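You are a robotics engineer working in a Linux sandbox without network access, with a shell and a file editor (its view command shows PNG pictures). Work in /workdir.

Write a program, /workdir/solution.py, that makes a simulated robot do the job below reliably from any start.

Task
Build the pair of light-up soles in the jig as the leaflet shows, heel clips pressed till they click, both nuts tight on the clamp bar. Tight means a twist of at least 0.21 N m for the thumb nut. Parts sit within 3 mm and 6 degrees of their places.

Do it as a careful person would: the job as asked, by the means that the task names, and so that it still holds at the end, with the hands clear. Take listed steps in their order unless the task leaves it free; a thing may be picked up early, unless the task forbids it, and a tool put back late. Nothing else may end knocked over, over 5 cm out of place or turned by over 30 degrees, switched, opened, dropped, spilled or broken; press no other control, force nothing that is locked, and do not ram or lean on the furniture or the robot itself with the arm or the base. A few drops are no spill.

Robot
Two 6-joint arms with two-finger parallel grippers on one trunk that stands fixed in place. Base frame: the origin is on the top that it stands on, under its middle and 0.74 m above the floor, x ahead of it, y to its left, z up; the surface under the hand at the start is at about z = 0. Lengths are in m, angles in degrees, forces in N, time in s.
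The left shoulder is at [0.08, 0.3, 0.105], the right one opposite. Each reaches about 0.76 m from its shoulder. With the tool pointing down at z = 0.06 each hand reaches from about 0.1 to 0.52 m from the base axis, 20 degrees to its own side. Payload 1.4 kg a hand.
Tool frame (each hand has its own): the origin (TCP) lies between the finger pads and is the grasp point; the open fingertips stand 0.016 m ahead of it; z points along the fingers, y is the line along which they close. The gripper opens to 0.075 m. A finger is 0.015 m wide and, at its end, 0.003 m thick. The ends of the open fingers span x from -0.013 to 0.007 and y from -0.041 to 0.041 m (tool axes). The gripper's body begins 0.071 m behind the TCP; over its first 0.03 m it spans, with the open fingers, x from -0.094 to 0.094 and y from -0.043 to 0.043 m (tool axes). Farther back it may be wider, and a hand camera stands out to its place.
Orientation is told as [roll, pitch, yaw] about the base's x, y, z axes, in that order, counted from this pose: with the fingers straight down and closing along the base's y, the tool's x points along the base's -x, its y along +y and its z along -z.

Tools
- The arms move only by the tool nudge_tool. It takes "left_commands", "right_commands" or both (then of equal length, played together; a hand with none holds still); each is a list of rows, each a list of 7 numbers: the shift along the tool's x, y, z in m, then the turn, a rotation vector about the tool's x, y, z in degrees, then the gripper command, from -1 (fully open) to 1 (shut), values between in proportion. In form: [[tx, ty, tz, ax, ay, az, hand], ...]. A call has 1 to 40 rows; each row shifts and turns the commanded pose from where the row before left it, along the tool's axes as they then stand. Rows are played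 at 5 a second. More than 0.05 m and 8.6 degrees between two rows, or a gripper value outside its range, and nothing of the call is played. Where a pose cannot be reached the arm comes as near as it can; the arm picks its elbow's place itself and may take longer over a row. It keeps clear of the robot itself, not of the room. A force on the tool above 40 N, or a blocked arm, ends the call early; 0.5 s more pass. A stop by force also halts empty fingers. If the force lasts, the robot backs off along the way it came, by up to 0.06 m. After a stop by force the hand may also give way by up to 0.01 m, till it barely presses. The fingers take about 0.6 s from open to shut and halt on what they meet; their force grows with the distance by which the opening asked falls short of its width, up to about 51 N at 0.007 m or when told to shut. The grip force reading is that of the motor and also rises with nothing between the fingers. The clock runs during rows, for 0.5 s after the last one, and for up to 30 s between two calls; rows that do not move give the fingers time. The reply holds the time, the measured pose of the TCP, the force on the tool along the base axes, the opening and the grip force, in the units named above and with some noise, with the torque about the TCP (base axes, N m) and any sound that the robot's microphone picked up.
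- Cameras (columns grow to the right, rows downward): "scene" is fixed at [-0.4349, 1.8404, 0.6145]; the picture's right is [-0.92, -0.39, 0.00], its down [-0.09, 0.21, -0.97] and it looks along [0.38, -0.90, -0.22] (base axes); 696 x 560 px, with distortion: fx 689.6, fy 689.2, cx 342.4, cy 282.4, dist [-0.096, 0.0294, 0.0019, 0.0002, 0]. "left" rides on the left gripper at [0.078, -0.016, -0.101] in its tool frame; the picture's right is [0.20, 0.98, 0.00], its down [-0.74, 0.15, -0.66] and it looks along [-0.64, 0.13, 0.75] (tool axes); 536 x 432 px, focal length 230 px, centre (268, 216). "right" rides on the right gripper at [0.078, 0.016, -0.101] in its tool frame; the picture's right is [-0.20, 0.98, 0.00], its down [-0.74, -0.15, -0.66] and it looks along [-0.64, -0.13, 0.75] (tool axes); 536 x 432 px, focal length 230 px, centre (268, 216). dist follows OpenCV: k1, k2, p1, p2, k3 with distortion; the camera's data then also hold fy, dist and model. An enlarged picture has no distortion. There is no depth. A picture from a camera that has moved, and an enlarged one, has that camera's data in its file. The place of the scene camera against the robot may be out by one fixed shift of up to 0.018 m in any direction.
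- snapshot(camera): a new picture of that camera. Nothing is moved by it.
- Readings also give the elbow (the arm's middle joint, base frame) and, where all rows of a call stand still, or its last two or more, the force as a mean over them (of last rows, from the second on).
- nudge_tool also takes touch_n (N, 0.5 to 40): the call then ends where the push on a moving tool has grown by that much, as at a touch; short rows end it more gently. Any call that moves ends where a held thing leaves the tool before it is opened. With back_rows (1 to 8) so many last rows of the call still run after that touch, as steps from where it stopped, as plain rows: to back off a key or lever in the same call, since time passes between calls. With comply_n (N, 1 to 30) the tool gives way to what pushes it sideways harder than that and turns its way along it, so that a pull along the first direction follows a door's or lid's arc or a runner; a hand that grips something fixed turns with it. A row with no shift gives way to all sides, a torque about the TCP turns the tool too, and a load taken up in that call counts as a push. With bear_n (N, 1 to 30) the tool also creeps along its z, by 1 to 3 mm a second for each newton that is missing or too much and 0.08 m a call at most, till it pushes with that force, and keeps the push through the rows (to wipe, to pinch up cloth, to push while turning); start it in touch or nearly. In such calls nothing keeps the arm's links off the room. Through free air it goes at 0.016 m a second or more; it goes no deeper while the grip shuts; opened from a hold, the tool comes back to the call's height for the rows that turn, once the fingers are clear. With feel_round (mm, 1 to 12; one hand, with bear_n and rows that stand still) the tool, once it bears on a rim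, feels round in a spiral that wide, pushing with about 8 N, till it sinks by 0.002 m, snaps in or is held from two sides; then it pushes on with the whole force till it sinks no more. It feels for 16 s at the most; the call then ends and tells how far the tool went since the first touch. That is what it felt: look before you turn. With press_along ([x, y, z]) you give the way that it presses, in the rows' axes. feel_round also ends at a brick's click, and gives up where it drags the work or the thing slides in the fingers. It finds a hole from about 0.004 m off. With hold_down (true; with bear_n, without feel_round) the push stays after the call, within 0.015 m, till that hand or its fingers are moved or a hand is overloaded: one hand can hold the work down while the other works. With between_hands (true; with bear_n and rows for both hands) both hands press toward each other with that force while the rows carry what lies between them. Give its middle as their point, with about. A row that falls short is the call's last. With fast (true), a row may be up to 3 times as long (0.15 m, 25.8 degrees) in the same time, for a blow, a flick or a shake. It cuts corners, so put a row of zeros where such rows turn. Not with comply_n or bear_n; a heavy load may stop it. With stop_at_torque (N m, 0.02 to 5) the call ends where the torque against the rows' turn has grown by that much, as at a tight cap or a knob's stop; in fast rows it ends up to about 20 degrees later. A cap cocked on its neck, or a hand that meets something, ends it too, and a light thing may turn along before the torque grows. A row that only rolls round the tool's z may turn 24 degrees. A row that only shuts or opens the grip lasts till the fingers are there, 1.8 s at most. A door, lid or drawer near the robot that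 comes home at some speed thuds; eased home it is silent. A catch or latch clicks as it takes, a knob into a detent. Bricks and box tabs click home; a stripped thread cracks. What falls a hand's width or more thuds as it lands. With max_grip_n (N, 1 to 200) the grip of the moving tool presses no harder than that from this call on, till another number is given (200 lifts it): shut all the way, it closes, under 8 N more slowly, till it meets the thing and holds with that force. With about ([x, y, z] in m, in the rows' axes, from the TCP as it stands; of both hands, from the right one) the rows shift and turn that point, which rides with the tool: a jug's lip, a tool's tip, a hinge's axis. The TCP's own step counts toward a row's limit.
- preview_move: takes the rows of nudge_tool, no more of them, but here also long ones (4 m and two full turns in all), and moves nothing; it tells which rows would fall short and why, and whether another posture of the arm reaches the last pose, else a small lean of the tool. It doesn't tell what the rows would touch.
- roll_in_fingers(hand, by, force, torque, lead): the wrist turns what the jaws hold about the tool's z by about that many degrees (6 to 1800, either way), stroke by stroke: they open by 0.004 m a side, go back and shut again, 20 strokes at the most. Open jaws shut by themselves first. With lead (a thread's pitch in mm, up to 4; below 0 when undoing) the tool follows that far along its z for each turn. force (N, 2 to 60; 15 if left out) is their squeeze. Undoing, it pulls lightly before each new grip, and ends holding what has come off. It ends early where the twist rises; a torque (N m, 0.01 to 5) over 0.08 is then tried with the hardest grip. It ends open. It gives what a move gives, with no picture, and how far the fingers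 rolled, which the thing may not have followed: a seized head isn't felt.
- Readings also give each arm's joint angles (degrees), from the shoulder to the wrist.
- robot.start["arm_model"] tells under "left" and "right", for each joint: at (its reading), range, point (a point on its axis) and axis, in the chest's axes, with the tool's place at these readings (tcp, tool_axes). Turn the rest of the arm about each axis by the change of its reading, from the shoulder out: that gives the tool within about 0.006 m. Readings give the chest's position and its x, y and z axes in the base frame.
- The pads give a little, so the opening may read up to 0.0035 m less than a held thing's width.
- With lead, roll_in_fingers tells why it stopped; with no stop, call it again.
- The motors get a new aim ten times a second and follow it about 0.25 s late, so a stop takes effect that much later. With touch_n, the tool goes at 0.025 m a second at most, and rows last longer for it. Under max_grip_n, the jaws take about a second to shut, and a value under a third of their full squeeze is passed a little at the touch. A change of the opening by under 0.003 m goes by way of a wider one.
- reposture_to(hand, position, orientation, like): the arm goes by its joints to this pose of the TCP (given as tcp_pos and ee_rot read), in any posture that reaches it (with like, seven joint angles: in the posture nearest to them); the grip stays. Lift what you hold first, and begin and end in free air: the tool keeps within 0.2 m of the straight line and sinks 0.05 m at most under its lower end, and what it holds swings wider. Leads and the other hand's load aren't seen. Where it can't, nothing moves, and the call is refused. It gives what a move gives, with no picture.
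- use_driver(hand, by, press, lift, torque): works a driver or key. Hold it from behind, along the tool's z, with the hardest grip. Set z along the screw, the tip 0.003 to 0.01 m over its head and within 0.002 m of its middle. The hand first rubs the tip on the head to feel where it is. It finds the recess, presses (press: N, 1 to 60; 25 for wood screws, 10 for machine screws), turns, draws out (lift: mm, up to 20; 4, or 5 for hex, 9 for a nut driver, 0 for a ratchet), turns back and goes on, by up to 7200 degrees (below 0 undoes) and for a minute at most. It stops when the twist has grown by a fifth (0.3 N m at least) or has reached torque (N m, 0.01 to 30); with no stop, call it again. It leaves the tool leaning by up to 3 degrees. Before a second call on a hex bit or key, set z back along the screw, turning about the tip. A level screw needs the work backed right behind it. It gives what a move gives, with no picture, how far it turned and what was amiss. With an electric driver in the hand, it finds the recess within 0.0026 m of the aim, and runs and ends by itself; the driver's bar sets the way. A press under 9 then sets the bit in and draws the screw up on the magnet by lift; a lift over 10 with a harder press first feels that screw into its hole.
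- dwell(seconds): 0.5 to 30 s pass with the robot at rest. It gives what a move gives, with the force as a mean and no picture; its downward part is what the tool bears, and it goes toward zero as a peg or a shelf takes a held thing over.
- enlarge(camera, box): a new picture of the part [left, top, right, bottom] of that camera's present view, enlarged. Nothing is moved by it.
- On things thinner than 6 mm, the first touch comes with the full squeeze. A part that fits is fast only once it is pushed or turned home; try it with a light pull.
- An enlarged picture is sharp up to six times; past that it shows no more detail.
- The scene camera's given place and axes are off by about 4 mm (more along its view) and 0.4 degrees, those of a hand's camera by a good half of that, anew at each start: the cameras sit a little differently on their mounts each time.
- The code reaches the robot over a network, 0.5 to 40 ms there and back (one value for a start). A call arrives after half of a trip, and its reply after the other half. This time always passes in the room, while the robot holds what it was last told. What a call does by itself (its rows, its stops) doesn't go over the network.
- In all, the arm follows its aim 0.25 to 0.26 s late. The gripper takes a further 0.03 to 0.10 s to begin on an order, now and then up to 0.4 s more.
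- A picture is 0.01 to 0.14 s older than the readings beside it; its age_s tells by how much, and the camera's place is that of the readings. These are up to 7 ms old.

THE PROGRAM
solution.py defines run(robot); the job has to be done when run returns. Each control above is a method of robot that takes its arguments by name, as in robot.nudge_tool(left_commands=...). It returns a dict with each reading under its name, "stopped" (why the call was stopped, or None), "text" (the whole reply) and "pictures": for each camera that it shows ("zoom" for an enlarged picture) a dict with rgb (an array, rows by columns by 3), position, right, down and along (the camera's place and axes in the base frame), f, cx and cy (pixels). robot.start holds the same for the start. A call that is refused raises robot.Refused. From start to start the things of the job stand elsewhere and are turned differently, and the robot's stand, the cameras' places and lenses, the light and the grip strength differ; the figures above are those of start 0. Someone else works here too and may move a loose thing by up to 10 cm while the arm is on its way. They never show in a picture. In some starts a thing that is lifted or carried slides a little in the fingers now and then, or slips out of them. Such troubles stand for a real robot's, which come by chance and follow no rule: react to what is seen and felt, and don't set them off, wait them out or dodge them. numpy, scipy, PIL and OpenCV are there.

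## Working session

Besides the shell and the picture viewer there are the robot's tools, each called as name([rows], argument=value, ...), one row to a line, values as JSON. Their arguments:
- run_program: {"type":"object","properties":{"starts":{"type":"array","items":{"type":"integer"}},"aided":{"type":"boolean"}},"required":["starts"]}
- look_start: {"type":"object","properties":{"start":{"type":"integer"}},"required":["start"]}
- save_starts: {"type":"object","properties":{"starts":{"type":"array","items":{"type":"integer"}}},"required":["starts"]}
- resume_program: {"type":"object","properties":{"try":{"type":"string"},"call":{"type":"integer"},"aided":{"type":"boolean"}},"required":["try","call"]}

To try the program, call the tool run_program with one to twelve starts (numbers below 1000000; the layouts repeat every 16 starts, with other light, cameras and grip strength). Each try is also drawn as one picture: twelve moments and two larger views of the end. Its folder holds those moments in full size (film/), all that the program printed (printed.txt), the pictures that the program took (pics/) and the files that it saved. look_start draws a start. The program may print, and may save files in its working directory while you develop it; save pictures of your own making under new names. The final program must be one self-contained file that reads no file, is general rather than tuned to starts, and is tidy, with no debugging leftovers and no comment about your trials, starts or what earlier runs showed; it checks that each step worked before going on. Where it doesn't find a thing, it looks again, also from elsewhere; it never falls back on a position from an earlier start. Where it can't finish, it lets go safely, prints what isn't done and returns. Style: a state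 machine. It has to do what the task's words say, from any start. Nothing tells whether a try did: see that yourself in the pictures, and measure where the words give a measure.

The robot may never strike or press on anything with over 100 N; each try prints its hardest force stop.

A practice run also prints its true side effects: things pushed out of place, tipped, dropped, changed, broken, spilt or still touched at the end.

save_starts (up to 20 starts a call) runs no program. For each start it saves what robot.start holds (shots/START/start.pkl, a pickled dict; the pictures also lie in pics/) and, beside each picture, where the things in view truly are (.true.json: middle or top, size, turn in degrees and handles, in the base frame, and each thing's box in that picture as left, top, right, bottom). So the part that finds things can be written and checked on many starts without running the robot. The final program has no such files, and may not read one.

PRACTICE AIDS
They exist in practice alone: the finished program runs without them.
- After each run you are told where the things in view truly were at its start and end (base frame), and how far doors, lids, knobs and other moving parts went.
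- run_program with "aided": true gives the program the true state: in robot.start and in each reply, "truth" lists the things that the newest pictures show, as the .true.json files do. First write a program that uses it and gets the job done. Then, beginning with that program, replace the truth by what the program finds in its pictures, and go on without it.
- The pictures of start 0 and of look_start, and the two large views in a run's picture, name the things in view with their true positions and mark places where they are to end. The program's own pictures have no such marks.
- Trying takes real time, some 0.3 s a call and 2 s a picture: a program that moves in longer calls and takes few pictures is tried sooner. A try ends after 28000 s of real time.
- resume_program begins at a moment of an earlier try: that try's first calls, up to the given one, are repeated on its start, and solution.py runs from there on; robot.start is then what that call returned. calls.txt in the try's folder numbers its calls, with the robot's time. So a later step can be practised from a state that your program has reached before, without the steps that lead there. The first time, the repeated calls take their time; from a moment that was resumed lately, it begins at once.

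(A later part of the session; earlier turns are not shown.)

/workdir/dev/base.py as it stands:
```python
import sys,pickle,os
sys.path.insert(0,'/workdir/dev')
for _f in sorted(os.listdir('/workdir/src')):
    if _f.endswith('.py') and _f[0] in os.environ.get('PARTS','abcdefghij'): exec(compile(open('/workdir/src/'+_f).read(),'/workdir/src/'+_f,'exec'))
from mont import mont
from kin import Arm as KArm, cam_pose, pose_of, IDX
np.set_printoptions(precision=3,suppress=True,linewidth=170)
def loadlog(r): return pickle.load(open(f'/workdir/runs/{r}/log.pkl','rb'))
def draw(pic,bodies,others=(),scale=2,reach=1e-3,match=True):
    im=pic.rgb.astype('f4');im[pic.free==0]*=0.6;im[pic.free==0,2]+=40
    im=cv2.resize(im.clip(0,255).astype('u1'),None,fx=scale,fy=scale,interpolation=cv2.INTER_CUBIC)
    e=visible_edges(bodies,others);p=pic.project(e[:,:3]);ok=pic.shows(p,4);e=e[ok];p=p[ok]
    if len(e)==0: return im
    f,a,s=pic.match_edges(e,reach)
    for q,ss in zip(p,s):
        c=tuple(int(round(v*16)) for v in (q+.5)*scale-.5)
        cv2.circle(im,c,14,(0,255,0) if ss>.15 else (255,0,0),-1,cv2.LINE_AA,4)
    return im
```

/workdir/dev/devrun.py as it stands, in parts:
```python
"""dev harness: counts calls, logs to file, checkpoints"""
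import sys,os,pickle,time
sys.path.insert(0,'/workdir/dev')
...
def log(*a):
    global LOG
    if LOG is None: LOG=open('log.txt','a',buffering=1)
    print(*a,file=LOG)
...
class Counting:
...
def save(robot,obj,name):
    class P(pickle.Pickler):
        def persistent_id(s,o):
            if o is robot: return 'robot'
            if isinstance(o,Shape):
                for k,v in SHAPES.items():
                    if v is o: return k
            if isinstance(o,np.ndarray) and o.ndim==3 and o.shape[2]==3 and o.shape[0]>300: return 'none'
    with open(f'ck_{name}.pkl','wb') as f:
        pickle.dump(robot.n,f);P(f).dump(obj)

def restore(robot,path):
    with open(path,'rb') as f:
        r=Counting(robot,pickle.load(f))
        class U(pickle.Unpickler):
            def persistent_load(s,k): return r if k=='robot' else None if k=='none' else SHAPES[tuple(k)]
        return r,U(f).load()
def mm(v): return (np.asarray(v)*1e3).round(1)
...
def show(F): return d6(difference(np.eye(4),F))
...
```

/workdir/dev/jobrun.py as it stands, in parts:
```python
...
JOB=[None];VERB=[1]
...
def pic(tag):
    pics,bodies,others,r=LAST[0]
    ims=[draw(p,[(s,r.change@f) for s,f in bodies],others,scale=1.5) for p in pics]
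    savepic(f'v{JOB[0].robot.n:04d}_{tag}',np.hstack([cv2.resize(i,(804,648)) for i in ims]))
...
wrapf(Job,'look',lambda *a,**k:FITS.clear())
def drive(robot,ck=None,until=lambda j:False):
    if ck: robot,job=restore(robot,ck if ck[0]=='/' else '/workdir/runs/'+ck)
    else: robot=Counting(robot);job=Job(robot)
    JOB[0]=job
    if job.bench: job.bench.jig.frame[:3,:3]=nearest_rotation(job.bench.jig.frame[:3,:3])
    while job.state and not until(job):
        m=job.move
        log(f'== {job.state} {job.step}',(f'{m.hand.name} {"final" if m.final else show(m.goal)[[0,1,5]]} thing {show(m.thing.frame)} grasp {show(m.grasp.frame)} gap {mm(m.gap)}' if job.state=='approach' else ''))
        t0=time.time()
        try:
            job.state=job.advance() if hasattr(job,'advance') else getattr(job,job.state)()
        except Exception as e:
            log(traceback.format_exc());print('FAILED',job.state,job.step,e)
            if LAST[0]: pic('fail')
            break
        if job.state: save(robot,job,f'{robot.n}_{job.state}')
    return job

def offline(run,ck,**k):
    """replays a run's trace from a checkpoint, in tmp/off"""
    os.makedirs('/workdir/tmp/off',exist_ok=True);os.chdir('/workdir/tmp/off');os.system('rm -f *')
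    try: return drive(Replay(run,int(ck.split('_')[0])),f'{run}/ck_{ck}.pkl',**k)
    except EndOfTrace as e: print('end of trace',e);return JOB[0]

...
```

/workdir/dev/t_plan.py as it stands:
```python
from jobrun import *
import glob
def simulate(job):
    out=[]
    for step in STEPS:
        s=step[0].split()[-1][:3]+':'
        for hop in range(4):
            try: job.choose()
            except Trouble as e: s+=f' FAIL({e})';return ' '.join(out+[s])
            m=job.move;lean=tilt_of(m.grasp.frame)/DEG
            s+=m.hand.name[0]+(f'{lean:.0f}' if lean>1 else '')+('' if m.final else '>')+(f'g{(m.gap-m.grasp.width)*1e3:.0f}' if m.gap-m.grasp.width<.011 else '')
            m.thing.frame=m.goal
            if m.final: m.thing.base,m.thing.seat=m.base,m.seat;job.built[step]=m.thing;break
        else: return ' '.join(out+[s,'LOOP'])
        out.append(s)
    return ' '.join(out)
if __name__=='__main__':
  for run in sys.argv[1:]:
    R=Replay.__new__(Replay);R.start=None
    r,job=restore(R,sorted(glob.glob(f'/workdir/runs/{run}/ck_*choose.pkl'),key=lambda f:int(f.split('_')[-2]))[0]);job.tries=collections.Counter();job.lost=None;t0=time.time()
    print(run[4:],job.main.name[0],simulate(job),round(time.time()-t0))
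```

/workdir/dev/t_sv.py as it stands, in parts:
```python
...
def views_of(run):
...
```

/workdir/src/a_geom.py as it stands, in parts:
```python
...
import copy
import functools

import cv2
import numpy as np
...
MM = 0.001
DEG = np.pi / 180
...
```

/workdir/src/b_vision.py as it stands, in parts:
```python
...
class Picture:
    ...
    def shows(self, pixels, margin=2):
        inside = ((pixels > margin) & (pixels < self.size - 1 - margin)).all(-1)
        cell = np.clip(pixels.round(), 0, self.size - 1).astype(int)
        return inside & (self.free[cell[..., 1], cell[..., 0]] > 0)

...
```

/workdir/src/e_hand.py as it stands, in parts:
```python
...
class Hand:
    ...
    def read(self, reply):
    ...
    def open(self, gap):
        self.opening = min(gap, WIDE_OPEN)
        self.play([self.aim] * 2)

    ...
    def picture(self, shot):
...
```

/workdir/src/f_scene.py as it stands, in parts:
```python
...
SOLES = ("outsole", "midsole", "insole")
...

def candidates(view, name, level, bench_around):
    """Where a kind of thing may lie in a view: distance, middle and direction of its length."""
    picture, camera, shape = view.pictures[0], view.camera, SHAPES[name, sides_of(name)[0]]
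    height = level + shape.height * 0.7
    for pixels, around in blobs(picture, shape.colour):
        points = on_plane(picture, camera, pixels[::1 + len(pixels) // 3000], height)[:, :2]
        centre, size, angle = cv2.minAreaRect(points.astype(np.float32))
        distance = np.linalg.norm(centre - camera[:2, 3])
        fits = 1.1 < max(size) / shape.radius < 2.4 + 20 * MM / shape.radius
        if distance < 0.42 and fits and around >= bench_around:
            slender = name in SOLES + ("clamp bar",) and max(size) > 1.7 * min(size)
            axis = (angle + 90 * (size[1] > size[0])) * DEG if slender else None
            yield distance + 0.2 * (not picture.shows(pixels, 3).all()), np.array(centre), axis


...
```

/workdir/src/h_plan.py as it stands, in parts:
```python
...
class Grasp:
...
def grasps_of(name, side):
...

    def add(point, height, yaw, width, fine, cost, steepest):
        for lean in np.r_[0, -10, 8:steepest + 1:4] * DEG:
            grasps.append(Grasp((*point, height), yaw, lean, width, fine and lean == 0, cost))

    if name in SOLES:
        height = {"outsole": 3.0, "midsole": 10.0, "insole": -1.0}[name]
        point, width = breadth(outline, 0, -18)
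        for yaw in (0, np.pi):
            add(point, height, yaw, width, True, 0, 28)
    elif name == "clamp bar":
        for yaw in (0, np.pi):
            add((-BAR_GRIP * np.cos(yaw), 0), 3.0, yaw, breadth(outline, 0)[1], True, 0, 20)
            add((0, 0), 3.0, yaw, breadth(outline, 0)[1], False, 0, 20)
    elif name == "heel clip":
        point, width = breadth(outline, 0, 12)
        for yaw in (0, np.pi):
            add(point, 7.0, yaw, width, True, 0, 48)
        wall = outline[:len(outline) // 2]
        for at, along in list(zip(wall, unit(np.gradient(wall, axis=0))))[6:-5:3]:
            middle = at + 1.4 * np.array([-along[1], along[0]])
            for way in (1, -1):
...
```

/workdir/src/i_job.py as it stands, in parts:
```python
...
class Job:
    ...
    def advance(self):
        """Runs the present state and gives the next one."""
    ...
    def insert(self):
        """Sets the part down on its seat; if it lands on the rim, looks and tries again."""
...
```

View /workdir/tmp/a.png

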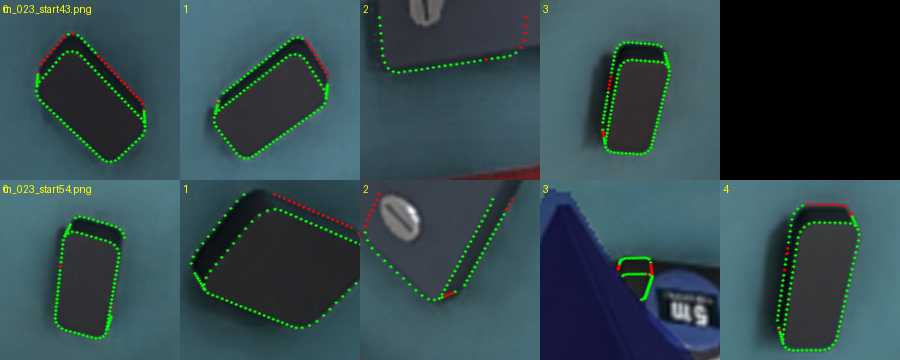

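```bash
cd /workdir; cat > dev/ed.py <<'E'
def sub(p,a,b):
    p='/workdir/src/'+p if '/' not in p else p
    s=open(p).read();assert s.count(a)==1,(p,a,s.count(a));open(p,'w').write(s.replace(a,b))
def between(p,a,b,new):
    p='/workdir/src/'+p if '/' not in p else p
    s=open(p).read();i=s.index(a);j=s.index(b,i) if b else len(s);open(p,'w').write(s[:i]+new+s[j:])
E
PYTHONPATH=dev python - <<'E'
from ed import *
sub('f_scene.py','''        if distance < 0.42 and fits and around >= bench_around:
            slender = name in SOLES + ("clamp bar",) and max(size) > 1.7 * min(size)
            axis = (angle + 90 * (size[1] > size[0])) * DEG if slender else None
            yield distance + 0.2 * (not picture.shows(pixels, 3).all()), np.array(centre), axis''','''        whole, large = picture.shows(rim_of(pixels), 1).all(), shape.radius > 50 * MM
        if distance < 0.42 and fits and around >= bench_around and (whole or large):
            slender = large and max(size) > 1.7 * min(size) and name != "jig"
            axis = (angle + 90 * (size[1] > size[0])) * DEG if slender else None
            yield distance + 0.2 * (not whole), np.array(centre), axis''')
sub('f_scene.py','''def candidates(view''','''def rim_of(pixels):
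    """The pixels that lie just around a patch."""
    return (pixels[:, None] + 2 * np.array([(1, 1), (1, -1), (-1, 1), (-1, -1)])).reshape(-1, 2)


def candidates(view''')
sub('h_plan.py','''        for yaw in (0, np.pi):
            add(point, height, yaw, width, True, 0, 28)
''','''        for yaw in (0, np.pi):
            add(point, height, yaw, width, True, 0, 28)
        wall = {"outsole": 2.6, "midsole": 19.5}.get(name)
        for yaw, flank in itertools.product((0, np.pi), (1, -1) if wall else ()):
            add(point + [0, flank * (width - wall) / 2], height + 2.5, yaw, wall, False, 6, 28)
''')
sub('a_geom.py','import functools\n','import functools\nimport itertools\n')
E
cat > dev/t_sv4.py <<'E'
from t_sv import *
from t_plan import simulate
for run in sys.argv[1:]:
    job,V=views_of(run)
    print(run,len(job.bench.things),[(t.name,float(round(t.merit,2))) for t in job.bench.things if t.merit<.8],simulate(job),flush=True)
E
(python dev/t_sv4.py 023_start{54,41,42,44,45} > tmp/o1 & python dev/t_sv4.py 023_start{43,46,47,48,51}; wait; cat tmp/o1)
```

```text
023_start43 18 [('light module', 0.7)] out:l out:l mid:l mid:l mod:l mod:l40>l pad:l pad:l20>l sha:l sha:l cli:l28>lg9 cli:r>lg9 ins:l>l ins:r>l bar:l nut:l nut:r20>l
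023_start46 18 [] out:r out:l>r mid:l8>r mid:r mod:l>r mod:r12>r pad:r pad:l>r sha:l>r sha:r cli:l>rg9 cli:r>rg9 ins:l>r ins:r bar:r nut:r nut:r
023_start47 18 [('heel clip', 0.78)] out:r out:r mid:l>r mid:r mod:r mod:l>r pad:l>r pad:r sha:l>r sha:r cli:r8>rg9 cli:l>rg9 ins:l>r ins:r bar:r nut:l>r nut:r
023_start48 18 [('insole', 0.77)] out:r out:r mid:l>r mid:r mod:l8>r mod:r10>r pad:l>r pad:r8>r sha:l>r sha:r cli:r>rg9 cli:l10>rg9 ins:l>r ins:r bar:r nut:l>r nut:r
023_start51 18 [('arch shank', 0.7)] out:r out:r mid:r mid:r mod:l>r mod:r pad:l16>r pad:r sha:l>r sha:r cli:l>rg9 cli:rg9 ins:l>r ins:r bar:r nut:l>r nut:r
023_start54 18 [('light module', 0.74)] out:l out:l mid:l>l mid:l mod:l36>l mod:r>l pad:l12>l pad:r>l sha:l sha:l cli:l32>lg9 cli:r>lg9 ins:l ins:r>l bar:l nut:l nut:r>l
023_start41 18 [('arch shank', 0.79)] out:r>r out:r mid:r>r mid:r mod:r mod:l>r pad:l>r pad:r sha:l>r sha:r cli:l>rg9 cli:r>rg9 ins:l>r ins:r bar:r nut:l40>r nut:r
023_start42 18 [] out:r out:r mid:l>r mid:r mod:l10>r mod:r20>r pad:l>r pad:r sha:l>r sha:r cli:l>rg9 cli:r>rg9 ins:l>r ins:r bar:r nut:l>r nut:r
023_start44 18 [] out:r out:r mid:l>r mid:r mod:l8>r mod:r16>r pad:l>r pad:r sha:l>r sha:r cli:l10>rg9 cli:rg9 ins:l>r ins:r bar:r nut:r nut:l>r
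023_start45 18 [] out:r out:r mid:r>r mid:r mod:r mod:r pad:l>r pad:r sha:r sha:r cli:l>rg9 cli:r12>g9rg9 ins:l>r ins:r bar:r nut:l>r nut:r
```

```bash
cd /workdir; df -h . | tail -1; du -sh runs; du -sh runs/023_start41/*; PYTHONPATH=dev python - <<'E'
from ed import *
sub('/workdir/dev/devrun.py',"with open(f'ck_{name}.pkl','wb') as f:","with gzip.open(f'ck_{name}.pkl','wb',1) as f:")
sub('/workdir/dev/devrun.py',"    with open(path,'rb') as f:\n        r=Counting","    with (gzip.open if open(path,'rb').read(2)==b'\\x1f\\x8b' else open)(path,'rb') as f:\n        r=Counting")
sub('/workdir/dev/devrun.py',"import sys,os,pickle,time","import sys,os,pickle,time,gzip")
between('/workdir/dev/jobrun.py','def drive(','def offline','''def p_print(*a): print(*a);log('!!',*a)
base.print=p_print
def drive(robot,ck=None,until=lambda j:False):
    if ck: robot,job=restore(robot,ck if ck[0]=='/' else '/workdir/runs/'+ck)
    else: robot=Counting(robot);job=Job(robot)
    JOB[0]=job
    while job.state and not until(job):
        m=job.move
        log(f'== {job.state} {job.step} [{robot.n}] t={robot.t:.0f}',(f'{m.hand.name} {"final" if m.final else show(m.goal)[[0,1,5]]} thing {show(m.thing.frame)} grasp {show(m.grasp.frame)} gap {mm(m.gap)}' if job.state=='approach' else ''))
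        try:
            job.state=job.advance()
            if job.state=='recover' and LAST[0]: pic('trouble')
        except Exception as e:
            log(traceback.format_exc());print('CRASH',job.state,job.step,repr(e))
            break
        if job.state: save(robot,job,f'{robot.n}_{job.state}')
    log('END',job.state,job.step,f't={robot.t:.0f} cpu={time.process_time():.0f}')
    return job

''')
E
cat > solution.py <<'E'
import sys
sys.path.insert(0,'/workdir/dev')
from jobrun import *
base.TIGHT=0.9
base.MOST_TRIES=8
def run(robot):
    drive(robot)
E
```

```text
/dev/vda        252G  5.5G   76G   7% /
1.9G	runs
4.0K	runs/023_start41/calls.txt
872K	runs/023_start41/ck_110_choose.pkl
2.6M	runs/023_start41/film
1.2M	runs/023_start41/film.png
4.0K	runs/023_start41/log.txt
16M	runs/023_start41/pics
0	runs/023_start41/printed.txt
4.0K	runs/023_start41/solution.py
17M	runs/023_start41/trace.pkl
```

run_program(starts=[41,42,43,48,33,35,37,54])

```text
start 41: the program ran to its end; ended at 221 s after 127 calls; force stops 0; side effects: none; picture: runs/024_start41/film.png
truly, at the start (base frame, m): lilac outsole middle [0.203, -0.335, 0.006], turned 89.0 degrees; white midsole middle [0.251, 0.162, 0.012], turned -89.0 degrees; light module middle [0.486, 0.112, 0.006], turned -129.0 degrees; arch shank middle [0.409, 0.114, 0.006], turned -72.0 degrees; gel pad middle [0.218, 0.35, 0.006], turned -72.0 degrees; pink insole middle [0.267, 0.256, 0.02], turned -91.0 degrees; lilac outsole middle [0.226, 0.059, 0.006], turned -89.0 degrees; white midsole middle [0.227, -0.467, 0.012], turned -96.0 degrees; light module middle [0.376, -0.358, 0.006], turned 0.0 degrees; arch shank middle [0.392, -0.437, 0.006], turned -76.0 degrees; gel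 pad middle [0.319, -0.597, 0.006], turned -17.0 degrees; pink insole middle [0.184, -0.569, 0.02], turned -91.0 degrees; clamp bar middle [0.427, -0.16, 0.006], turned 87.0 degrees; heel clip middle [0.525, 0.192, 0.01], turned 77.0 degrees; thumb nut middle [0.617, 0.058, 0.008], turned -162.0 degrees; heel clip middle [0.491, -0.469, 0.01], turned 30.0 degrees
truly, at the end (base frame, m): lilac outsole middle [0.112, -0.361, 0.006], turned 98.0 degrees; white midsole middle [0.251, 0.162, 0.012], turned -89.0 degrees; light module middle [0.486, 0.112, 0.006], turned -129.0 degrees; arch shank middle [0.409, 0.114, 0.006], turned -72.0 degrees; gel pad middle [0.218, 0.35, 0.006], turned -72.0 degrees; pink insole middle [0.267, 0.256, 0.02], turned -91.0 degrees; lilac outsole middle [0.226, 0.059, 0.006], turned -89.0 degrees; white midsole middle [0.227, -0.467, 0.012], turned -96.0 degrees; light module middle [0.376, -0.358, 0.006], turned 0.0 degrees; arch shank middle [0.392, -0.437, 0.006], turned -76.0 degrees; gel pad middle [0.319, -0.597, 0.006], turned -17.0 degrees; pink insole middle [0.184, -0.569, 0.02], turned -91.0 degrees; clamp bar middle [0.427, -0.16, 0.006], turned 87.0 degrees; heel clip middle [0.525, 0.192, 0.01], turned 77.0 degrees; heel clip middle [0.491, -0.469, 0.01], turned 30.0 degrees; thumb nut middle [0.506, -0.551, 0.008], turned 140.0 degrees
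approach: the right arm fell short of its goal
approach: the right arm fell short of its goal
approach: the right arm fell short of its goal
Not done: left outsole, right outsole, left midsole, right midsole, left light module, right light module, left gel pad, right gel pad, left arch shank, right arch shank, left heel clip, right heel clip, left insole, right insole, clamp bar, left thumb nut, right thumb nut

start 42: the program ran to its end; ended at 1111 s after 702 calls; force stops 0; side effects: none; picture: runs/024_start42/film.png
truly, at the start (base frame, m): lilac outsole middle [0.292, -0.352, 0.006], turned -90.0 degrees; white midsole middle [0.258, 0.166, 0.012], turned -94.0 degrees; light module middle [0.56, 0.125, 0.006], turned 136.0 degrees; arch shank middle [0.48, 0.091, 0.006], turned -128.0 degrees; gel pad middle [0.433, 0.345, 0.006], turned 105.0 degrees; pink insole middle [0.269, 0.302, 0.02], turned -126.0 degrees; lilac outsole middle [0.305, 0.054, 0.006], turned -93.0 degrees; white midsole middle [0.32, -0.465, 0.012], turned -90.0 degrees; light module middle [0.541, -0.555, 0.006], turned 51.0 degrees; arch shank middle [0.53, -0.406, 0.006], turned -104.0 degrees; gel pad middle [0.474, -0.575, 0.006], turned -32.0 degrees; pink insole middle [0.228, -0.593, 0.02], turned -58.0 degrees; clamp bar middle [0.49, -0.087, 0.006], turned 82.0 degrees; heel clip middle [0.419, 0.265, 0.01], turned -70.0 degrees; thumb nut middle [0.52, 0.203, 0.008], turned -178.0 degrees; heel clip middle [0.399, -0.697, 0.01], turned -35.0 degrees
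truly, at the end (base frame, m): lilac outsole middle [0.33, -0.095, 0.018], turned -90.0 degrees; white midsole middle [0.331, -0.094, 0.027], turned -91.0 degrees; light module middle [0.275, -0.094, 0.029], turned 90.0 degrees; arch shank middle [0.317, -0.095, 0.029], turned -90.0 degrees; gel pad middle [0.371, -0.096, 0.029], turned 90.0 degrees; pink insole middle [0.327, 0.065, 0.002], turned -76.0 degrees; lilac outsole middle [0.331, -0.204, 0.018], turned -90.0 degrees; white midsole middle [0.33, -0.203, 0.027], turned -90.0 degrees; light module middle [0.276, -0.203, 0.029], turned -90.0 degrees; arch shank middle [0.318, -0.203, 0.029], turned 90.0 degrees; gel pad middle [0.37, -0.203, 0.029], turned -91.0 degrees; pink insole middle [0.228, -0.593, 0.02], turned -58.0 degrees; clamp bar middle [0.49, -0.087, 0.006], turned 82.0 degrees; heel clip middle [0.264, -0.094, 0.038], turned -91.0 degrees; thumb nut middle [0.52, 0.203, 0.008], turned -178.0 degrees; heel clip middle [0.264, -0.202, 0.038], turned -91.0 degrees
fit: the arch shank does not sit right in the fingers
fit: the midsole in the jig does not look as it should
fit: the midsole in the jig does not look as it should
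fit: the midsole in the jig does not look as it should
fit: the midsole in the jig does not look as it should
Not done: left insole, right insole, clamp bar, left thumb nut, right thumb nut

start 43: the program ran to its end; ended at 1008 s after 715 calls; force stops 0; side effects: none; picture: runs/024_start43/film.png
truly, at the start (base frame, m): lilac outsole middle [0.236, 0.099, 0.006], turned -93.0 degrees; white midsole middle [0.368, 0.628, 0.012], turned -93.0 degrees; light module middle [0.492, 0.783, 0.006], turned -66.0 degrees; arch shank middle [0.487, 0.434, 0.006], turned -112.0 degrees; gel pad middle [0.18, 0.666, 0.006], turned -110.0 degrees; pink insole middle [0.317, 0.72, 0.02], turned -90.0 degrees; lilac outsole middle [0.305, 0.504, 0.006], turned -93.0 degrees; white midsole middle [0.21, -0.029, 0.012], turned -92.0 degrees; light module middle [0.391, -0.038, 0.006], turned 151.0 degrees; arch shank middle [0.408, 0.028, 0.006], turned -69.0 degrees; gel pad middle [0.536, 0.026, 0.006], turned -103.0 degrees; pink insole middle [0.305, -0.154, 0.02], turned -109.0 degrees; clamp bar middle [0.48, 0.214, 0.006], turned -89.0 degrees; heel clip middle [0.549, 0.631, 0.01], turned -13.0 degrees; thumb nut middle [0.509, 0.497, 0.008], turned 93.0 degrees; heel clip middle [0.533, -0.22, 0.01], turned 63.0 degrees
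truly, at the end (base frame, m): lilac outsole middle [0.329, 0.355, 0.018], turned -90.0 degrees; white midsole middle [0.328, 0.355, 0.027], turned -90.0 degrees; light module middle [0.273, 0.246, 0.029], turned -89.0 degrees; arch shank middle [0.315, 0.354, 0.029], turned -90.0 degrees; gel pad middle [0.368, 0.353, 0.029], turned -90.0 degrees; pink insole middle [0.325, 0.097, 0.002], turned -107.0 degrees; lilac outsole middle [0.329, 0.245, 0.018], turned -90.0 degrees; white midsole middle [0.328, 0.245, 0.027], turned -90.0 degrees; light module middle [0.273, 0.355, 0.029], turned 90.0 degrees; arch shank middle [0.315, 0.246, 0.029], turned -89.0 degrees; gel pad middle [0.368, 0.247, 0.029], turned -89.0 degrees; pink insole middle [0.305, -0.154, 0.02], turned -109.0 degrees; clamp bar middle [0.48, 0.214, 0.006], turned -89.0 degrees; heel clip middle [0.261, 0.354, 0.038], turned -90.0 degrees; thumb nut middle [0.509, 0.497, 0.008], turned 93.0 degrees; heel clip middle [0.262, 0.246, 0.038], turned -89.0 degrees
fit: the midsole in the jig does not look as it should
fit: the midsole in the jig does not look as it should
fit: the midsole in the jig does not look as it should
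fit: the left arm was stopped: stopped in row 10 (left hand): the held thing left the tool; the commanded pose is now the measured one
Not done: left insole, right insole, clamp bar, left thumb nut, right thumb nut

start 48: the program ran to its end; ended at 813 s after 477 calls; force stops 0; side effects: none; picture: runs/024_start48/film.png
truly, at the start (base frame, m): lilac outsole middle [0.305, -0.354, 0.006], turned -86.0 degrees; white midsole middle [0.184, 0.166, 0.012], turned -92.0 degrees; light module middle [0.473, 0.02, 0.006], turned -175.0 degrees; arch shank middle [0.345, 0.146, 0.006], turned -118.0 degrees; gel pad middle [0.519, 0.146, 0.006], turned 153.0 degrees; pink insole middle [0.256, 0.271, 0.02], turned -98.0 degrees; lilac outsole middle [0.305, 0.054, 0.006], turned -93.0 degrees; white midsole middle [0.244, -0.461, 0.012], turned -93.0 degrees; light module middle [0.423, -0.654, 0.006], turned 19.0 degrees; arch shank middle [0.455, -0.421, 0.006], turned -66.0 degrees; gel pad middle [0.478, -0.483, 0.006], turned 105.0 degrees; pink insole middle [0.289, -0.556, 0.02], turned -90.0 degrees; clamp bar middle [0.476, -0.164, 0.006], turned -88.0 degrees; thumb nut middle [0.395, 0.238, 0.008], turned -64.0 degrees; heel clip middle [0.376, -0.463, 0.01], turned 93.0 degrees; thumb nut middle [0.474, -0.34, 0.008], turned -61.0 degrees
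truly, at the end (base frame, m): lilac outsole middle [0.329, -0.095, 0.018], turned -90.0 degrees; white midsole middle [0.331, -0.094, 0.031], turned -90.0 degrees; light module middle [0.473, 0.02, 0.006], turned -175.0 degrees; gel pad middle [0.519, 0.146, 0.006], turned 153.0 degrees; pink insole middle [0.256, 0.271, 0.02], turned -98.0 degrees; lilac outsole middle [0.33, -0.204, 0.018], turned -90.0 degrees; white midsole middle [0.244, -0.461, 0.012], turned -93.0 degrees; light module middle [0.423, -0.654, 0.006], turned 19.0 degrees; arch shank middle [0.455, -0.421, 0.006], turned -66.0 degrees; gel pad middle [0.478, -0.483, 0.006], turned 105.0 degrees; pink insole middle [0.289, -0.556, 0.02], turned -90.0 degrees; clamp bar middle [0.476, -0.164, 0.006], turned -88.0 degrees; heel clip middle [0.617, 0.19, 0.01], turned -173.0 degrees; thumb nut middle [0.395, 0.238, 0.008], turned -64.0 degrees; heel clip middle [0.376, -0.463, 0.01], turned 93.0 degrees; thumb nut middle [0.474, -0.34, 0.008], turned -61.0 degrees
check: the midsole in the jig does not look as it should
search: the midsole is nowhere to be seen
search: the midsole is nowhere to be seen
Not done: right midsole, left light module, right light module, left gel pad, right gel pad, left arch shank, right arch shank, left heel clip, right heel clip, left insole, right insole, clamp bar, left thumb nut, right thumb nut

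start 33: the program ran to its end; ended at 573 s after 392 calls; force stops 0; side effects: none; picture: runs/024_start33/film.png
truly, at the start (base frame, m): lilac outsole middle [0.255, 0.046, 0.006], turned -86.0 degrees; white midsole middle [0.266, 0.561, 0.012], turned -86.0 degrees; light module middle [0.504, 0.498, 0.006], turned 60.0 degrees; arch shank middle [0.405, 0.551, 0.006], turned -102.0 degrees; gel pad middle [0.494, 0.755, 0.006], turned 21.0 degrees; pink insole middle [0.333, 0.658, 0.02], turned -87.0 degrees; lilac outsole middle [0.255, 0.454, 0.006], turned -93.0 degrees; white midsole middle [0.211, -0.061, 0.012], turned -99.0 degrees; light module middle [0.381, 0.077, 0.006], turned -158.0 degrees; arch shank middle [0.401, 0.005, 0.006], turned -85.0 degrees; gel pad middle [0.42, 0.135, 0.006], turned -165.0 degrees; clamp bar middle [0.479, 0.09, 0.006], turned 92.0 degrees; heel clip middle [0.547, 0.659, 0.01], turned -70.0 degrees; thumb nut middle [0.426, 0.412, 0.008], turned -33.0 degrees; heel clip middle [0.346, -0.25, 0.01], turned 1.0 degrees; insole rest middle [0.333, 0.657, 0.009], turned -87.0 degrees
truly, at the end (base frame, m): lilac outsole middle [0.281, 0.305, 0.018], turned -90.0 degrees; white midsole middle [0.281, 0.305, 0.027], turned -90.0 degrees; light module middle [0.225, 0.195, 0.029], turned -90.0 degrees; arch shank middle [0.405, 0.551, 0.006], turned -102.0 degrees; gel pad middle [0.278, 0.045, 0.006], turned -16.0 degrees; pink insole middle [0.333, 0.658, 0.02], turned -87.0 degrees; lilac outsole middle [0.281, 0.195, 0.018], turned -90.0 degrees; white midsole middle [0.281, 0.195, 0.027], turned -90.0 degrees; light module middle [0.226, 0.304, 0.029], turned -90.0 degrees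; gel pad middle [0.321, 0.304, 0.029], turned -90.0 degrees; pink insole middle [0.191, -0.189, 0.02], turned -70.0 degrees; clamp bar middle [0.479, 0.09, 0.006], turned 92.0 degrees; heel clip middle [0.547, 0.659, 0.01], turned -70.0 degrees; thumb nut middle [0.426, 0.412, 0.008], turned -33.0 degrees; heel clip middle [0.346, -0.25, 0.01], turned 1.0 degrees; insole rest middle [0.333, 0.657, 0.009], turned -87.0 degrees
grip: row 1 steps farther than a row can; nothing moved
Not done: right gel pad, left arch shank, right arch shank, left heel clip, right heel clip, left insole, right insole, clamp bar, left thumb nut, right thumb nut

start 35: the program ran to its end; ended at 952 s after 631 calls; force stops 0; side effects: none; picture: runs/024_start35/film.png
truly, at the start (base frame, m): lilac outsole middle [0.255, -0.354, 0.006], turned -86.0 degrees; white midsole middle [0.191, 0.156, 0.012], turned -97.0 degrees; light module middle [0.458, 0.151, 0.006], turned -146.0 degrees; arch shank middle [0.337, 0.134, 0.006], turned -74.0 degrees; gel pad middle [0.569, 0.188, 0.006], turned 30.0 degrees; pink insole middle [0.225, 0.3, 0.02], turned -122.0 degrees; lilac outsole middle [0.231, 0.055, 0.006], turned -93.0 degrees; white midsole middle [0.222, -0.456, 0.012], turned -86.0 degrees; light module middle [0.454, -0.388, 0.006], turned 79.0 degrees; arch shank middle [0.355, -0.428, 0.006], turned -76.0 degrees; gel pad middle [0.45, -0.622, 0.006], turned 121.0 degrees; pink insole middle [0.206, -0.579, 0.02], turned -75.0 degrees; clamp bar middle [0.45, -0.196, 0.006], turned -103.0 degrees; heel clip middle [0.377, 0.223, 0.01], turned 6.0 degrees; thumb nut middle [0.422, 0.345, 0.008], turned 110.0 degrees; heel clip middle [0.353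, -0.613, 0.01], turned -101.0 degrees
truly, at the end (base frame, m): lilac outsole middle [0.28, -0.095, 0.018], turned -90.0 degrees; white midsole middle [0.28, -0.095, 0.027], turned -91.0 degrees; light module middle [0.225, -0.095, 0.029], turned 90.0 degrees; arch shank middle [0.267, -0.096, 0.029], turned -91.0 degrees; gel pad middle [0.32, -0.096, 0.029], turned -89.0 degrees; pink insole middle [0.28, 0.071, 0.002], turned 75.0 degrees; lilac outsole middle [0.28, -0.204, 0.018], turned -90.0 degrees; white midsole middle [0.28, -0.204, 0.027], turned -90.0 degrees; light module middle [0.225, -0.203, 0.029], turned 90.0 degrees; arch shank middle [0.267, -0.203, 0.029], turned -91.0 degrees; gel pad middle [0.32, -0.203, 0.029], turned -90.0 degrees; pink insole middle [0.206, -0.579, 0.02], turned -75.0 degrees; clamp bar middle [0.45, -0.196, 0.006], turned -103.0 degrees; heel clip middle [0.213, -0.095, 0.038], turned -91.0 degrees; thumb nut middle [0.422, 0.345, 0.008], turned 110.0 degrees; heel clip middle [0.213, -0.203, 0.038], turned -90.0 degrees
fit: the midsole in the jig does not look as it should
fit: the midsole in the jig does not look as it should
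fit: the midsole in the jig does not look as it should
fit: the midsole in the jig does not look as it should
Not done: left insole, right insole, clamp bar, left thumb nut, right thumb nut

start 37: the program ran to its end; ended at 840 s after 550 calls; force stops 0; side effects: none; picture: runs/024_start37/film.png
truly, at the start (base frame, m): lilac outsole middle [0.255, 0.046, 0.006], turned -86.0 degrees; white midsole middle [0.244, 0.561, 0.012], turned -92.0 degrees; light module middle [0.58, 0.493, 0.006], turned 19.0 degrees; arch shank middle [0.345, 0.478, 0.006], turned -81.0 degrees; gel pad middle [0.473, 0.492, 0.006], turned -4.0 degrees; pink insole middle [0.134, 0.681, 0.02], turned -65.0 degrees; lilac outsole middle [0.215, 0.463, 0.006], turned -90.0 degrees; white midsole middle [0.268, -0.06, 0.012], turned -91.0 degrees; light module middle [0.46, -0.105, 0.006], turned -164.0 degrees; arch shank middle [0.415, 0.002, 0.006], turned -109.0 degrees; gel pad middle [0.298, -0.189, 0.006], turned 92.0 degrees; pink insole middle [0.169, -0.182, 0.02], turned -73.0 degrees; clamp bar middle [0.428, 0.303, 0.006], turned -82.0 degrees; heel clip middle [0.536, 0.661, 0.01], turned -98.0 degrees; thumb nut middle [0.399, 0.65, 0.008], turned -80.0 degrees; heel clip middle [0.382, -0.158, 0.01], turned -161.0 degrees
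truly, at the end (base frame, m): lilac outsole middle [0.28, 0.305, 0.018], turned -90.0 degrees; white midsole middle [0.28, 0.305, 0.027], turned -91.0 degrees; light module middle [0.225, 0.306, 0.029], turned -91.0 degrees; arch shank middle [0.266, 0.304, 0.029], turned -91.0 degrees; gel pad middle [0.319, 0.303, 0.029], turned -91.0 degrees; pink insole middle [0.134, 0.681, 0.02], turned -65.0 degrees; lilac outsole middle [0.279, 0.196, 0.018], turned -90.0 degrees; white midsole middle [0.279, 0.196, 0.027], turned -90.0 degrees; light module middle [0.224, 0.196, 0.029], turned 90.0 degrees; arch shank middle [0.267, 0.197, 0.029], turned 90.0 degrees; gel pad middle [0.319, 0.197, 0.029], turned 90.0 degrees; pink insole middle [0.169, -0.182, 0.02], turned -73.0 degrees; clamp bar middle [0.428, 0.303, 0.006], turned -82.0 degrees; heel clip middle [0.213, 0.306, 0.038], turned -90.0 degrees; thumb nut middle [0.399, 0.65, 0.008], turned -80.0 degrees; heel clip middle [0.382, -0.158, 0.01], turned -161.0 degrees
fit: the arch shank does not sit right in the fingers
Not done: right heel clip, left insole, right insole, clamp bar, left thumb nut, right thumb nut

start 54: the program ran to its end; ended at 912 s after 588 calls; force stops 0; side effects: none; picture: runs/024_start54/film.png
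truly, at the start (base frame, m): lilac outsole middle [0.215, 0.045, 0.006], turned -90.0 degrees; white midsole middle [0.24, 0.543, 0.012], turned 86.0 degrees; light module middle [0.565, 0.498, 0.006], turned 148.0 degrees; arch shank middle [0.368, 0.502, 0.006], turned -54.0 degrees; gel pad middle [0.231, 0.77, 0.006], turned 17.0 degrees; pink insole middle [0.267, 0.658, 0.02], turned -89.0 degrees; lilac outsole middle [0.15, 0.433, 0.006], turned 81.0 degrees; white midsole middle [0.17, -0.046, 0.012], turned -91.0 degrees; light module middle [0.447, -0.067, 0.006], turned 89.0 degrees; arch shank middle [0.368, 0.028, 0.006], turned -64.0 degrees; gel pad middle [0.373, -0.234, 0.006], turned 9.0 degrees; pink insole middle [0.248, -0.201, 0.02], turned -87.0 degrees; clamp bar middle [0.438, 0.269, 0.006], turned -89.0 degrees; heel clip middle [0.506, 0.672, 0.01], turned -73.0 degrees; thumb nut middle [0.441, 0.455, 0.008], turned 45.0 degrees; heel clip middle [0.46, -0.2, 0.01], turned -152.0 degrees
truly, at the end (base frame, m): lilac outsole middle [0.28, 0.305, 0.018], turned -91.0 degrees; white midsole middle [0.279, 0.305, 0.027], turned -91.0 degrees; light module middle [0.224, 0.306, 0.029], turned -91.0 degrees; arch shank middle [0.265, 0.305, 0.029], turned -92.0 degrees; gel pad middle [0.319, 0.304, 0.029], turned 88.0 degrees; pink insole middle [0.267, 0.658, 0.02], turned -89.0 degrees; lilac outsole middle [0.281, 0.195, 0.018], turned -90.0 degrees; white midsole middle [0.281, 0.195, 0.027], turned -90.0 degrees; light module middle [0.226, 0.196, 0.029], turned 90.0 degrees; arch shank middle [0.268, 0.195, 0.029], turned -89.0 degrees; gel pad middle [0.321, 0.196, 0.029], turned -90.0 degrees; pink insole middle [0.248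, -0.201, 0.02], turned -87.0 degrees; clamp bar middle [0.438, 0.269, 0.006], turned -89.0 degrees; heel clip middle [0.212, 0.306, 0.038], turned -90.0 degrees; thumb nut middle [0.441, 0.455, 0.008], turned 45.0 degrees; heel clip middle [0.46, -0.2, 0.01], turned -152.0 degrees
fit: the left arm was stopped: stopped in row 10 (left hand): the held thing left the tool; the commanded pose is now the measured one
Not done: right heel clip, left insole, right insole, clamp bar, left thumb nut, right thumb nut
```

```bash
cd /workdir; for s in 41 33; do echo "#### $s"; grep -n "" runs/024_start$s/log.txt | tail -42 | cut -c1-330; done
```

```text
#### 41
1:== survey ('outsole', 1) [0] t=0 
2:== choose ('outsole', 1) [110] t=159 
3:== approach ('outsole', 1) [110] t=159 right [ 396. -620. -105.] thing [ 200.94 -335.84    0.      0.      0.    178.32] grasp [-18.     1.06   3.     0.     0.   180.  ] gap 70.9
4:   [113] spot n=1 sup 0.06 seen 761 step [-1.63 -0.56  1.69  0.03 -0.19 -1.6 ] 
5:== search ('outsole', 1) [113] t=192 
6:== choose ('outsole', 1) [115] t=195 
7:== approach ('outsole', 1) [115] t=195 right final thing [ 109.75 -360.83    0.     -0.     -0.   -173.04] grasp [-18.     1.06   3.     0.     0.     0.  ] gap 75.0
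8:   [116] r {} at [ 161.8  -340.16   91.05    0.05   -0.39  -88.42] F [0.4 0.4 0.2] T 0.06 gap 75.1 right hand out of reach, approached as far as the arm can: row 15 (row 15: the arm would meet the robot's body; short by 0.003 m and 6.0 degrees)
9:!! approach: the right arm fell short of its goal
10:== recover ('outsole', 1) [116] t=199 
11:== choose ('outsole', 1) [118] t=202 
12:== search ('outsole', 1) [118] t=202 
13:== choose ('outsole', 1) [120] t=205 
14:== approach ('outsole', 1) [120] t=205 right final thing [ 110.36 -360.48    0.     -0.     -0.   -172.92] grasp [-18.     1.06   3.     0.     0.     0.  ] gap 75.0
15:   [121] r {} at [ 140.26 -372.18   90.59   -0.15    0.02 -103.92] F [1.  0.6 0.2] T 0.04 gap 75.1 right hand out of reach, approached as far as the arm can: row 11 (row 11: the arm would meet the robot's body; short by 0.004 m and 5.0 degrees)
16:!! approach: the right arm fell short of its goal
17:== recover ('outsole', 1) [121] t=208 
18:== choose ('outsole', 1) [123] t=212 
19:== search ('outsole', 1) [123] t=212 
20:== choose ('outsole', 1) [125] t=215 
21:== approach ('outsole', 1) [125] t=215 right final thing [ 110.11 -360.47    0.     -0.     -0.   -172.83] grasp [-18.     1.06   3.     0.     0.     0.  ] gap 75.0
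22:   [126] r {} at [ 142.18 -369.64   90.78    0.12   -0.2  -104.72] F [ 0.1 -1.   0. ] T -0.01 gap 75.1 right hand out of reach, approached as far as the arm can: row 11 (row 11: the arm would meet the robot's body; short by 0.002 m and 3.0 degrees)
23:!! approach: the right arm fell short of its goal
24:== give_up ('outsole', 1) [126] t=218 
25:!! Not done: left outsole, right outsole, left midsole, right midsole, left light module, right light module, left gel pad, right gel pad, left arch shank, right arch shank, left heel clip, right heel clip, left insole, right insole, clamp bar, left thumb nut, right thumb nut
26:== finish ('outsole', 1) [126] t=218 
27:END None ('outsole', 1) t=221 cpu=75
#### 33
202:== approach ('gel pad', -1) [338] t=475 left [268.  52.  75.] thing [489.08 752.68   0.     0.     0.   113.38] grasp [  0.     0.     6.04 -31.3  -31.3  -85.99] gap 52.0
203:   [341] spot n=3 sup 0.59 seen 197 step [-0.41 -0.25 -4.14 -0.13  0.04 -2.74] 
204:== search ('gel pad', -1) [341] t=482 
205:== choose ('gel pad', -1) [343] t=486 
206:== approach ('gel pad', -1) [343] t=486 left [268.  52.  75.] thing [490.19 752.13   0.     0.     0.   110.96] grasp [  0.     0.     6.04 -31.3  -31.3  -85.99] gap 52.0
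207:   [346] spot n=3 sup 0.58 seen 197 step [ 0.04 -0.08 -4.47 -0.01  0.04  0.05] 
208:== search ('gel pad', -1) [346] t=490 
209:== choose ('gel pad', -1) [348] t=494 
210:== approach ('gel pad', -1) [348] t=494 left [268.  52.  75.] thing [489.99 752.05   0.     0.     0.   110.87] grasp [  0.     0.     6.04 -31.3  -31.3  -85.99] gap 52.0
211:   [351] spot n=3 sup 0.61 seen 197 step [ 0.03 -0.09 -4.13 -0.1   0.13 -0.35] 
212:== search ('gel pad', -1) [351] t=498 
213:== choose ('gel pad', -1) [353] t=502 
214:== approach ('gel pad', -1) [353] t=502 left [268.  52. 105.] thing [489.84 752.36   0.     0.     0.   112.83] grasp [  0.     0.     6.04 -31.3  -31.3  -85.99] gap 52.0
215:   [356] spot n=3 sup 0.64 seen 197 step [-0.04 -0.35 -4.05 -0.05  0.06 -0.61] 
216:== search ('gel pad', -1) [356] t=506 
217:== choose ('gel pad', -1) [358] t=510 
218:== approach ('gel pad', -1) [358] t=510 left [268.  52. 105.] thing [489.81 752.33   0.     0.     0.   113.29] grasp [  0.     0.     6.04 -31.3  -31.3  -85.99] gap 52.0
219:   [361] spot n=3 sup 0.61 seen 197 step [-0.04  0.02 -4.07  0.01  0.04 -0.85] 
220:== search ('gel pad', -1) [361] t=515 
221:== choose ('gel pad', -1) [363] t=519 
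222:== approach ('gel pad', -1) [363] t=519 left [268.  52. 105.] thing [490.15 752.1    0.     0.     0.   111.42] grasp [  0.     0.     6.04 -31.3  -31.3  -85.99] gap 52.0
223:   [366] spot n=3 sup 0.64 seen 197 step [ 2.36 -2.94 -4.39 -0.08  0.22  0.5 ] 
224:== search ('gel pad', -1) [366] t=523 
225:== choose ('gel pad', -1) [368] t=527 
226:== approach ('gel pad', -1) [368] t=527 left [268.  52.  75.] thing [489.91 751.8    0.     0.     0.   111.61] grasp [  0.     0.     6.04 -31.3  -31.3  -85.99] gap 52.0
227:   [371] spot n=3 sup 0.63 seen 197 step [ 2.37 -3.34 -4.07 -0.02  0.11  0.48] 
228:== search ('gel pad', -1) [371] t=531 
229:== choose ('gel pad', -1) [373] t=535 
230:== approach ('gel pad', -1) [373] t=535 left [268.  52.  75.] thing [490.27 752.17   0.     0.     0.   112.13] grasp [  0.     0.     6.04 -31.3  -31.3  -85.99] gap 52.0
231:   [376] spot n=3 sup 0.65 seen 197 step [ 2.16 -3.25 -3.92 -0.03  0.18 -0.03] 
232:== grip ('gel pad', -1) [376] t=540 
233:   [378] settled [-0.14  0.6   0.92  0.15  0.05 -0.1 ]
234:   [380] settled [ 0.39  0.56 -0.73 -0.09 -0.12  0.24]
235:   [381] l {'max_grip_n': 200} at [492.02 753.59   4.46   7.61 -39.62  21.67] F [3. 4. 2.] T -0.03 gap 32.9 
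236:== ferry ('gel pad', -1) [382] t=548 
237:   [386] l {'bear_n': 3} at [270.95  50.91   5.47  -5.24 -39.68 -14.56] F [ 0.5  0.  -0.2] T -0.03 gap 32.9 
238:   [387] l {'bear_n': 3} at [274.89  48.62   4.67  -5.64 -40.05 -14.47] F [-1.8  0.7  0.8] T 0.04 gap 32.9 
239:== choose ('gel pad', -1) [390] t=567 
240:== give_up ('gel pad', -1) [390] t=567 
241:!! Not done: right gel pad, left arch shank, right arch shank, left heel clip, right heel clip, left insole, right insole, clamp bar, left thumb nut, right thumb nut
242:== finish ('gel pad', -1) [390] t=567 
243:END None ('gel pad', -1) t=573 cpu=120
```

```bash
cd /workdir; cat > dev/sm.sh <<'E'
#!/bin/bash
# compact summary of runs
for r in "$@"; do echo "#### $r"; grep -E -B${B:-0} '^!!|^== search|^END|left the tool|Traceback' /workdir/runs/$r/log.txt | grep -v '^--' | cut -c1-${W:-170}; done
E
chmod +x dev/sm.sh; B=1 dev/sm.sh 024_start{42,43,48,35,37,54}
```

```text
#### 024_start42
== fit ('arch shank', -1) [465] t=718 
!! fit: the arch shank does not sit right in the fingers
   [629] gauge midsole z0.4 sup 0.25 seen 122 step [ 0.07 -0.13  0.    0.    0.   -0.25]
!! fit: the midsole in the jig does not look as it should
   [650] gauge midsole z0.4 sup 0.28 seen 122 step [ 0.08 -0.18  0.    0.    0.   -0.22]
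!! fit: the midsole in the jig does not look as it should
   [674] gauge midsole z0.4 sup 0.18 seen 120 step [-0.02 -0.04 -0.    0.   -0.    0.39]
!! fit: the midsole in the jig does not look as it should
   [694] gauge midsole z0.4 sup 0.26 seen 122 step [ 0.08 -0.11  0.    0.    0.   -0.28]
!! fit: the midsole in the jig does not look as it should
== give_up ('insole', 1) [694] t=1090 
!! Not done: left insole, right insole, clamp bar, left thumb nut, right thumb nut
== finish ('insole', 1) [701] t=1104 
END None ('insole', 1) t=1111 cpu=155
#### 024_start43
   [140] spot n=1 sup 0.12 seen 930 step [-0.94  6.08 -0.19  0.09  0.18  7.47] 
== search ('outsole', -1) [140] t=218 
== choose ('light module', -1) [257] t=361 
== search ('light module', -1) [257] t=361 
   [652] gauge midsole z0.4 sup 0.20 seen 88 step [ 1.62  0.85  0.02 -0.01  0.02 -0.89]
!! fit: the midsole in the jig does not look as it should
   [673] gauge midsole z0.4 sup 0.28 seen 128 step [ 2.14  0.82  0.02 -0.01  0.02 -0.76]
!! fit: the midsole in the jig does not look as it should
   [693] gauge midsole z0.4 sup 0.55 seen 124 step [ 2.73  0.81 -0.02  0.    0.02 -0.54]
!! fit: the midsole in the jig does not look as it should
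== fit ('insole', 1) [711] t=997 
   [712] l {} rel [  27.14 -183.35   49.53    0.79    0.53    1.1 ] F [-0.2 -0.1 -0.7] T -0.01 gap 0.0 stopped in row 10 (left hand): the held thing left the tool; the co
!! fit: the left arm was stopped: stopped in row 10 (left hand): the held thing left the tool; the commanded pose is now the measured one
== give_up ('insole', 1) [712] t=1000 
!! Not done: left insole, right insole, clamp bar, left thumb nut, right thumb nut
== finish ('insole', 1) [714] t=1003 
END None ('insole', 1) t=1008 cpu=126
#### 024_start48
   [219] gauge midsole z0.4 sup 0.53 seen 992 step [ 1.08 -0.7   1.04 -0.11  0.23 -0.7 ]
!! check: the midsole in the jig does not look as it should
== choose ('midsole', -1) [221] t=330 
== search ('midsole', -1) [221] t=330 
!! search: the midsole is nowhere to be seen
== choose ('midsole', -1) [348] t=537 
== search ('midsole', -1) [348] t=537 
!! search: the midsole is nowhere to be seen
== give_up ('midsole', -1) [476] t=779 
!! Not done: right midsole, left light module, right light module, left gel pad, right gel pad, left arch shank, right arch shank, left heel clip, right heel clip, left i
== finish ('midsole', -1) [476] t=779 
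END None ('midsole', -1) t=813 cpu=275
#### 024_start35
   [562] gauge midsole z0.4 sup 0.23 seen 120 step [ 0.02 -0.01  0.    0.    0.   -0.09]
!! fit: the midsole in the jig does not look as it should
   [580] gauge midsole z0.4 sup 0.28 seen 120 step [ 0.02 -0.01  0.    0.    0.   -0.09]
!! fit: the midsole in the jig does not look as it should
   [600] gauge midsole z0.4 sup 0.28 seen 120 step [-0.01  0.05 -0.   -0.   -0.    0.02]
!! fit: the midsole in the jig does not look as it should
   [622] gauge midsole z0.4 sup 0.26 seen 130 step [-0.02  0.03 -0.   -0.   -0.    0.03]
!! fit: the midsole in the jig does not look as it should
== give_up ('insole', 1) [622] t=924 
!! Not done: left insole, right insole, clamp bar, left thumb nut, right thumb nut
== finish ('insole', 1) [629] t=941 
END None ('insole', 1) t=952 cpu=138
#### 024_start37
        -> rel [-0.95 -0.05 35.55 -0.03  0.35  0.08]
!! fit: the arch shank does not sit right in the fingers
   [512] spot n=3 sup 0.55 seen 449 step [-4.71 -0.81 -6.82 -0.08 -0.88  1.22] 
== search ('heel clip', -1) [512] t=737 
   [517] spot n=3 sup 0.58 seen 446 step [-5.36  0.48 -5.68 -0.47  0.26 -2.65] 
== search ('heel clip', -1) [517] t=750 
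   [522] spot n=3 sup 0.55 seen 450 step [-5.39 -1.18 -6.63 -0.17 -0.93  1.27] 
== search ('heel clip', -1) [522] t=763 
   [527] spot n=3 sup 0.57 seen 452 step [-5.15 -1.28 -6.72 -0.23 -0.85  1.34] 
== search ('heel clip', -1) [527] t=776 
   [532] spot n=3 sup 0.56 seen 452 step [-4.84 -1.59 -6.6  -0.21 -0.82  1.12] 
== search ('heel clip', -1) [532] t=789 
   [537] spot n=3 sup 0.55 seen 446 step [-5.28 -1.52 -6.65 -0.34 -0.8   0.91] 
== search ('heel clip', -1) [537] t=802 
   [542] spot n=3 sup 0.53 seen 447 step [-5.75 -1.13 -6.78 -0.34 -0.85  1.24] 
== search ('heel clip', -1) [542] t=815 
   [547] spot n=3 sup 0.54 seen 452 step [-4.93 -1.22 -6.63 -0.12 -0.84  1.29] 
== search ('heel clip', -1) [547] t=829 
== give_up ('heel clip', -1) [549] t=834 
!! Not done: right heel clip, left insole, right insole, clamp bar, left thumb nut, right thumb nut
== finish ('heel clip', -1) [549] t=834 
END None ('heel clip', -1) t=840 cpu=138
#### 024_start54
== fit ('outsole', 1) [119] t=195 
   [120] l {} rel [  -7.99 -163.44   73.06    0.24    0.49   -0.54] F [-1.3  0.1 -0.8] T -0.01 gap 0.2 stopped in row 10 (left hand): the held thing left the tool; the co
!! fit: the left arm was stopped: stopped in row 10 (left hand): the held thing left the tool; the commanded pose is now the measured one
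== choose ('outsole', 1) [122] t=202 
== search ('outsole', 1) [122] t=202 
   [550] spot n=3 sup 0.49 seen 449 step [-4.7  -3.26 -5.58 -0.65 -0.8   1.56] 
== search ('heel clip', -1) [550] t=803 
   [555] spot n=3 sup 0.49 seen 447 step [-5.57 -3.51 -5.56 -0.65 -0.76  1.52] 
== search ('heel clip', -1) [555] t=817 
   [560] spot n=3 sup 0.48 seen 447 step [-5.64 -3.45 -5.35 -0.64 -0.76  1.59] 
== search ('heel clip', -1) [560] t=831 
   [565] spot n=2 sup 0.51 seen 447 step [-5.47 -3.58 -5.9  -0.65 -0.65  1.39] 
== search ('heel clip', -1) [565] t=845 
   [570] spot n=2 sup 0.48 seen 449 step [-3.51 -3.09 -3.66 -0.37  0.4  -0.79] 
== search ('heel clip', -1) [570] t=859 
   [575] spot n=3 sup 0.53 seen 446 step [-0.4  -0.74  0.46 -0.53 -0.36  0.79] 
== search ('heel clip', -1) [575] t=872 
   [580] spot n=3 sup 0.50 seen 465 step [-1.03  0.01  0.32  0.43 -0.56  1.72] 
== search ('heel clip', -1) [580] t=886 
   [585] spot n=3 sup 0.54 seen 447 step [ 2.3  -0.26  0.66 -0.51 -0.32 -1.05] 
== search ('heel clip', -1) [585] t=900 
== give_up ('heel clip', -1) [587] t=906 
!! Not done: right heel clip, left insole, right insole, clamp bar, left thumb nut, right thumb nut
== finish ('heel clip', -1) [587] t=906 
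END None ('heel clip', -1) t=912 cpu=139
```

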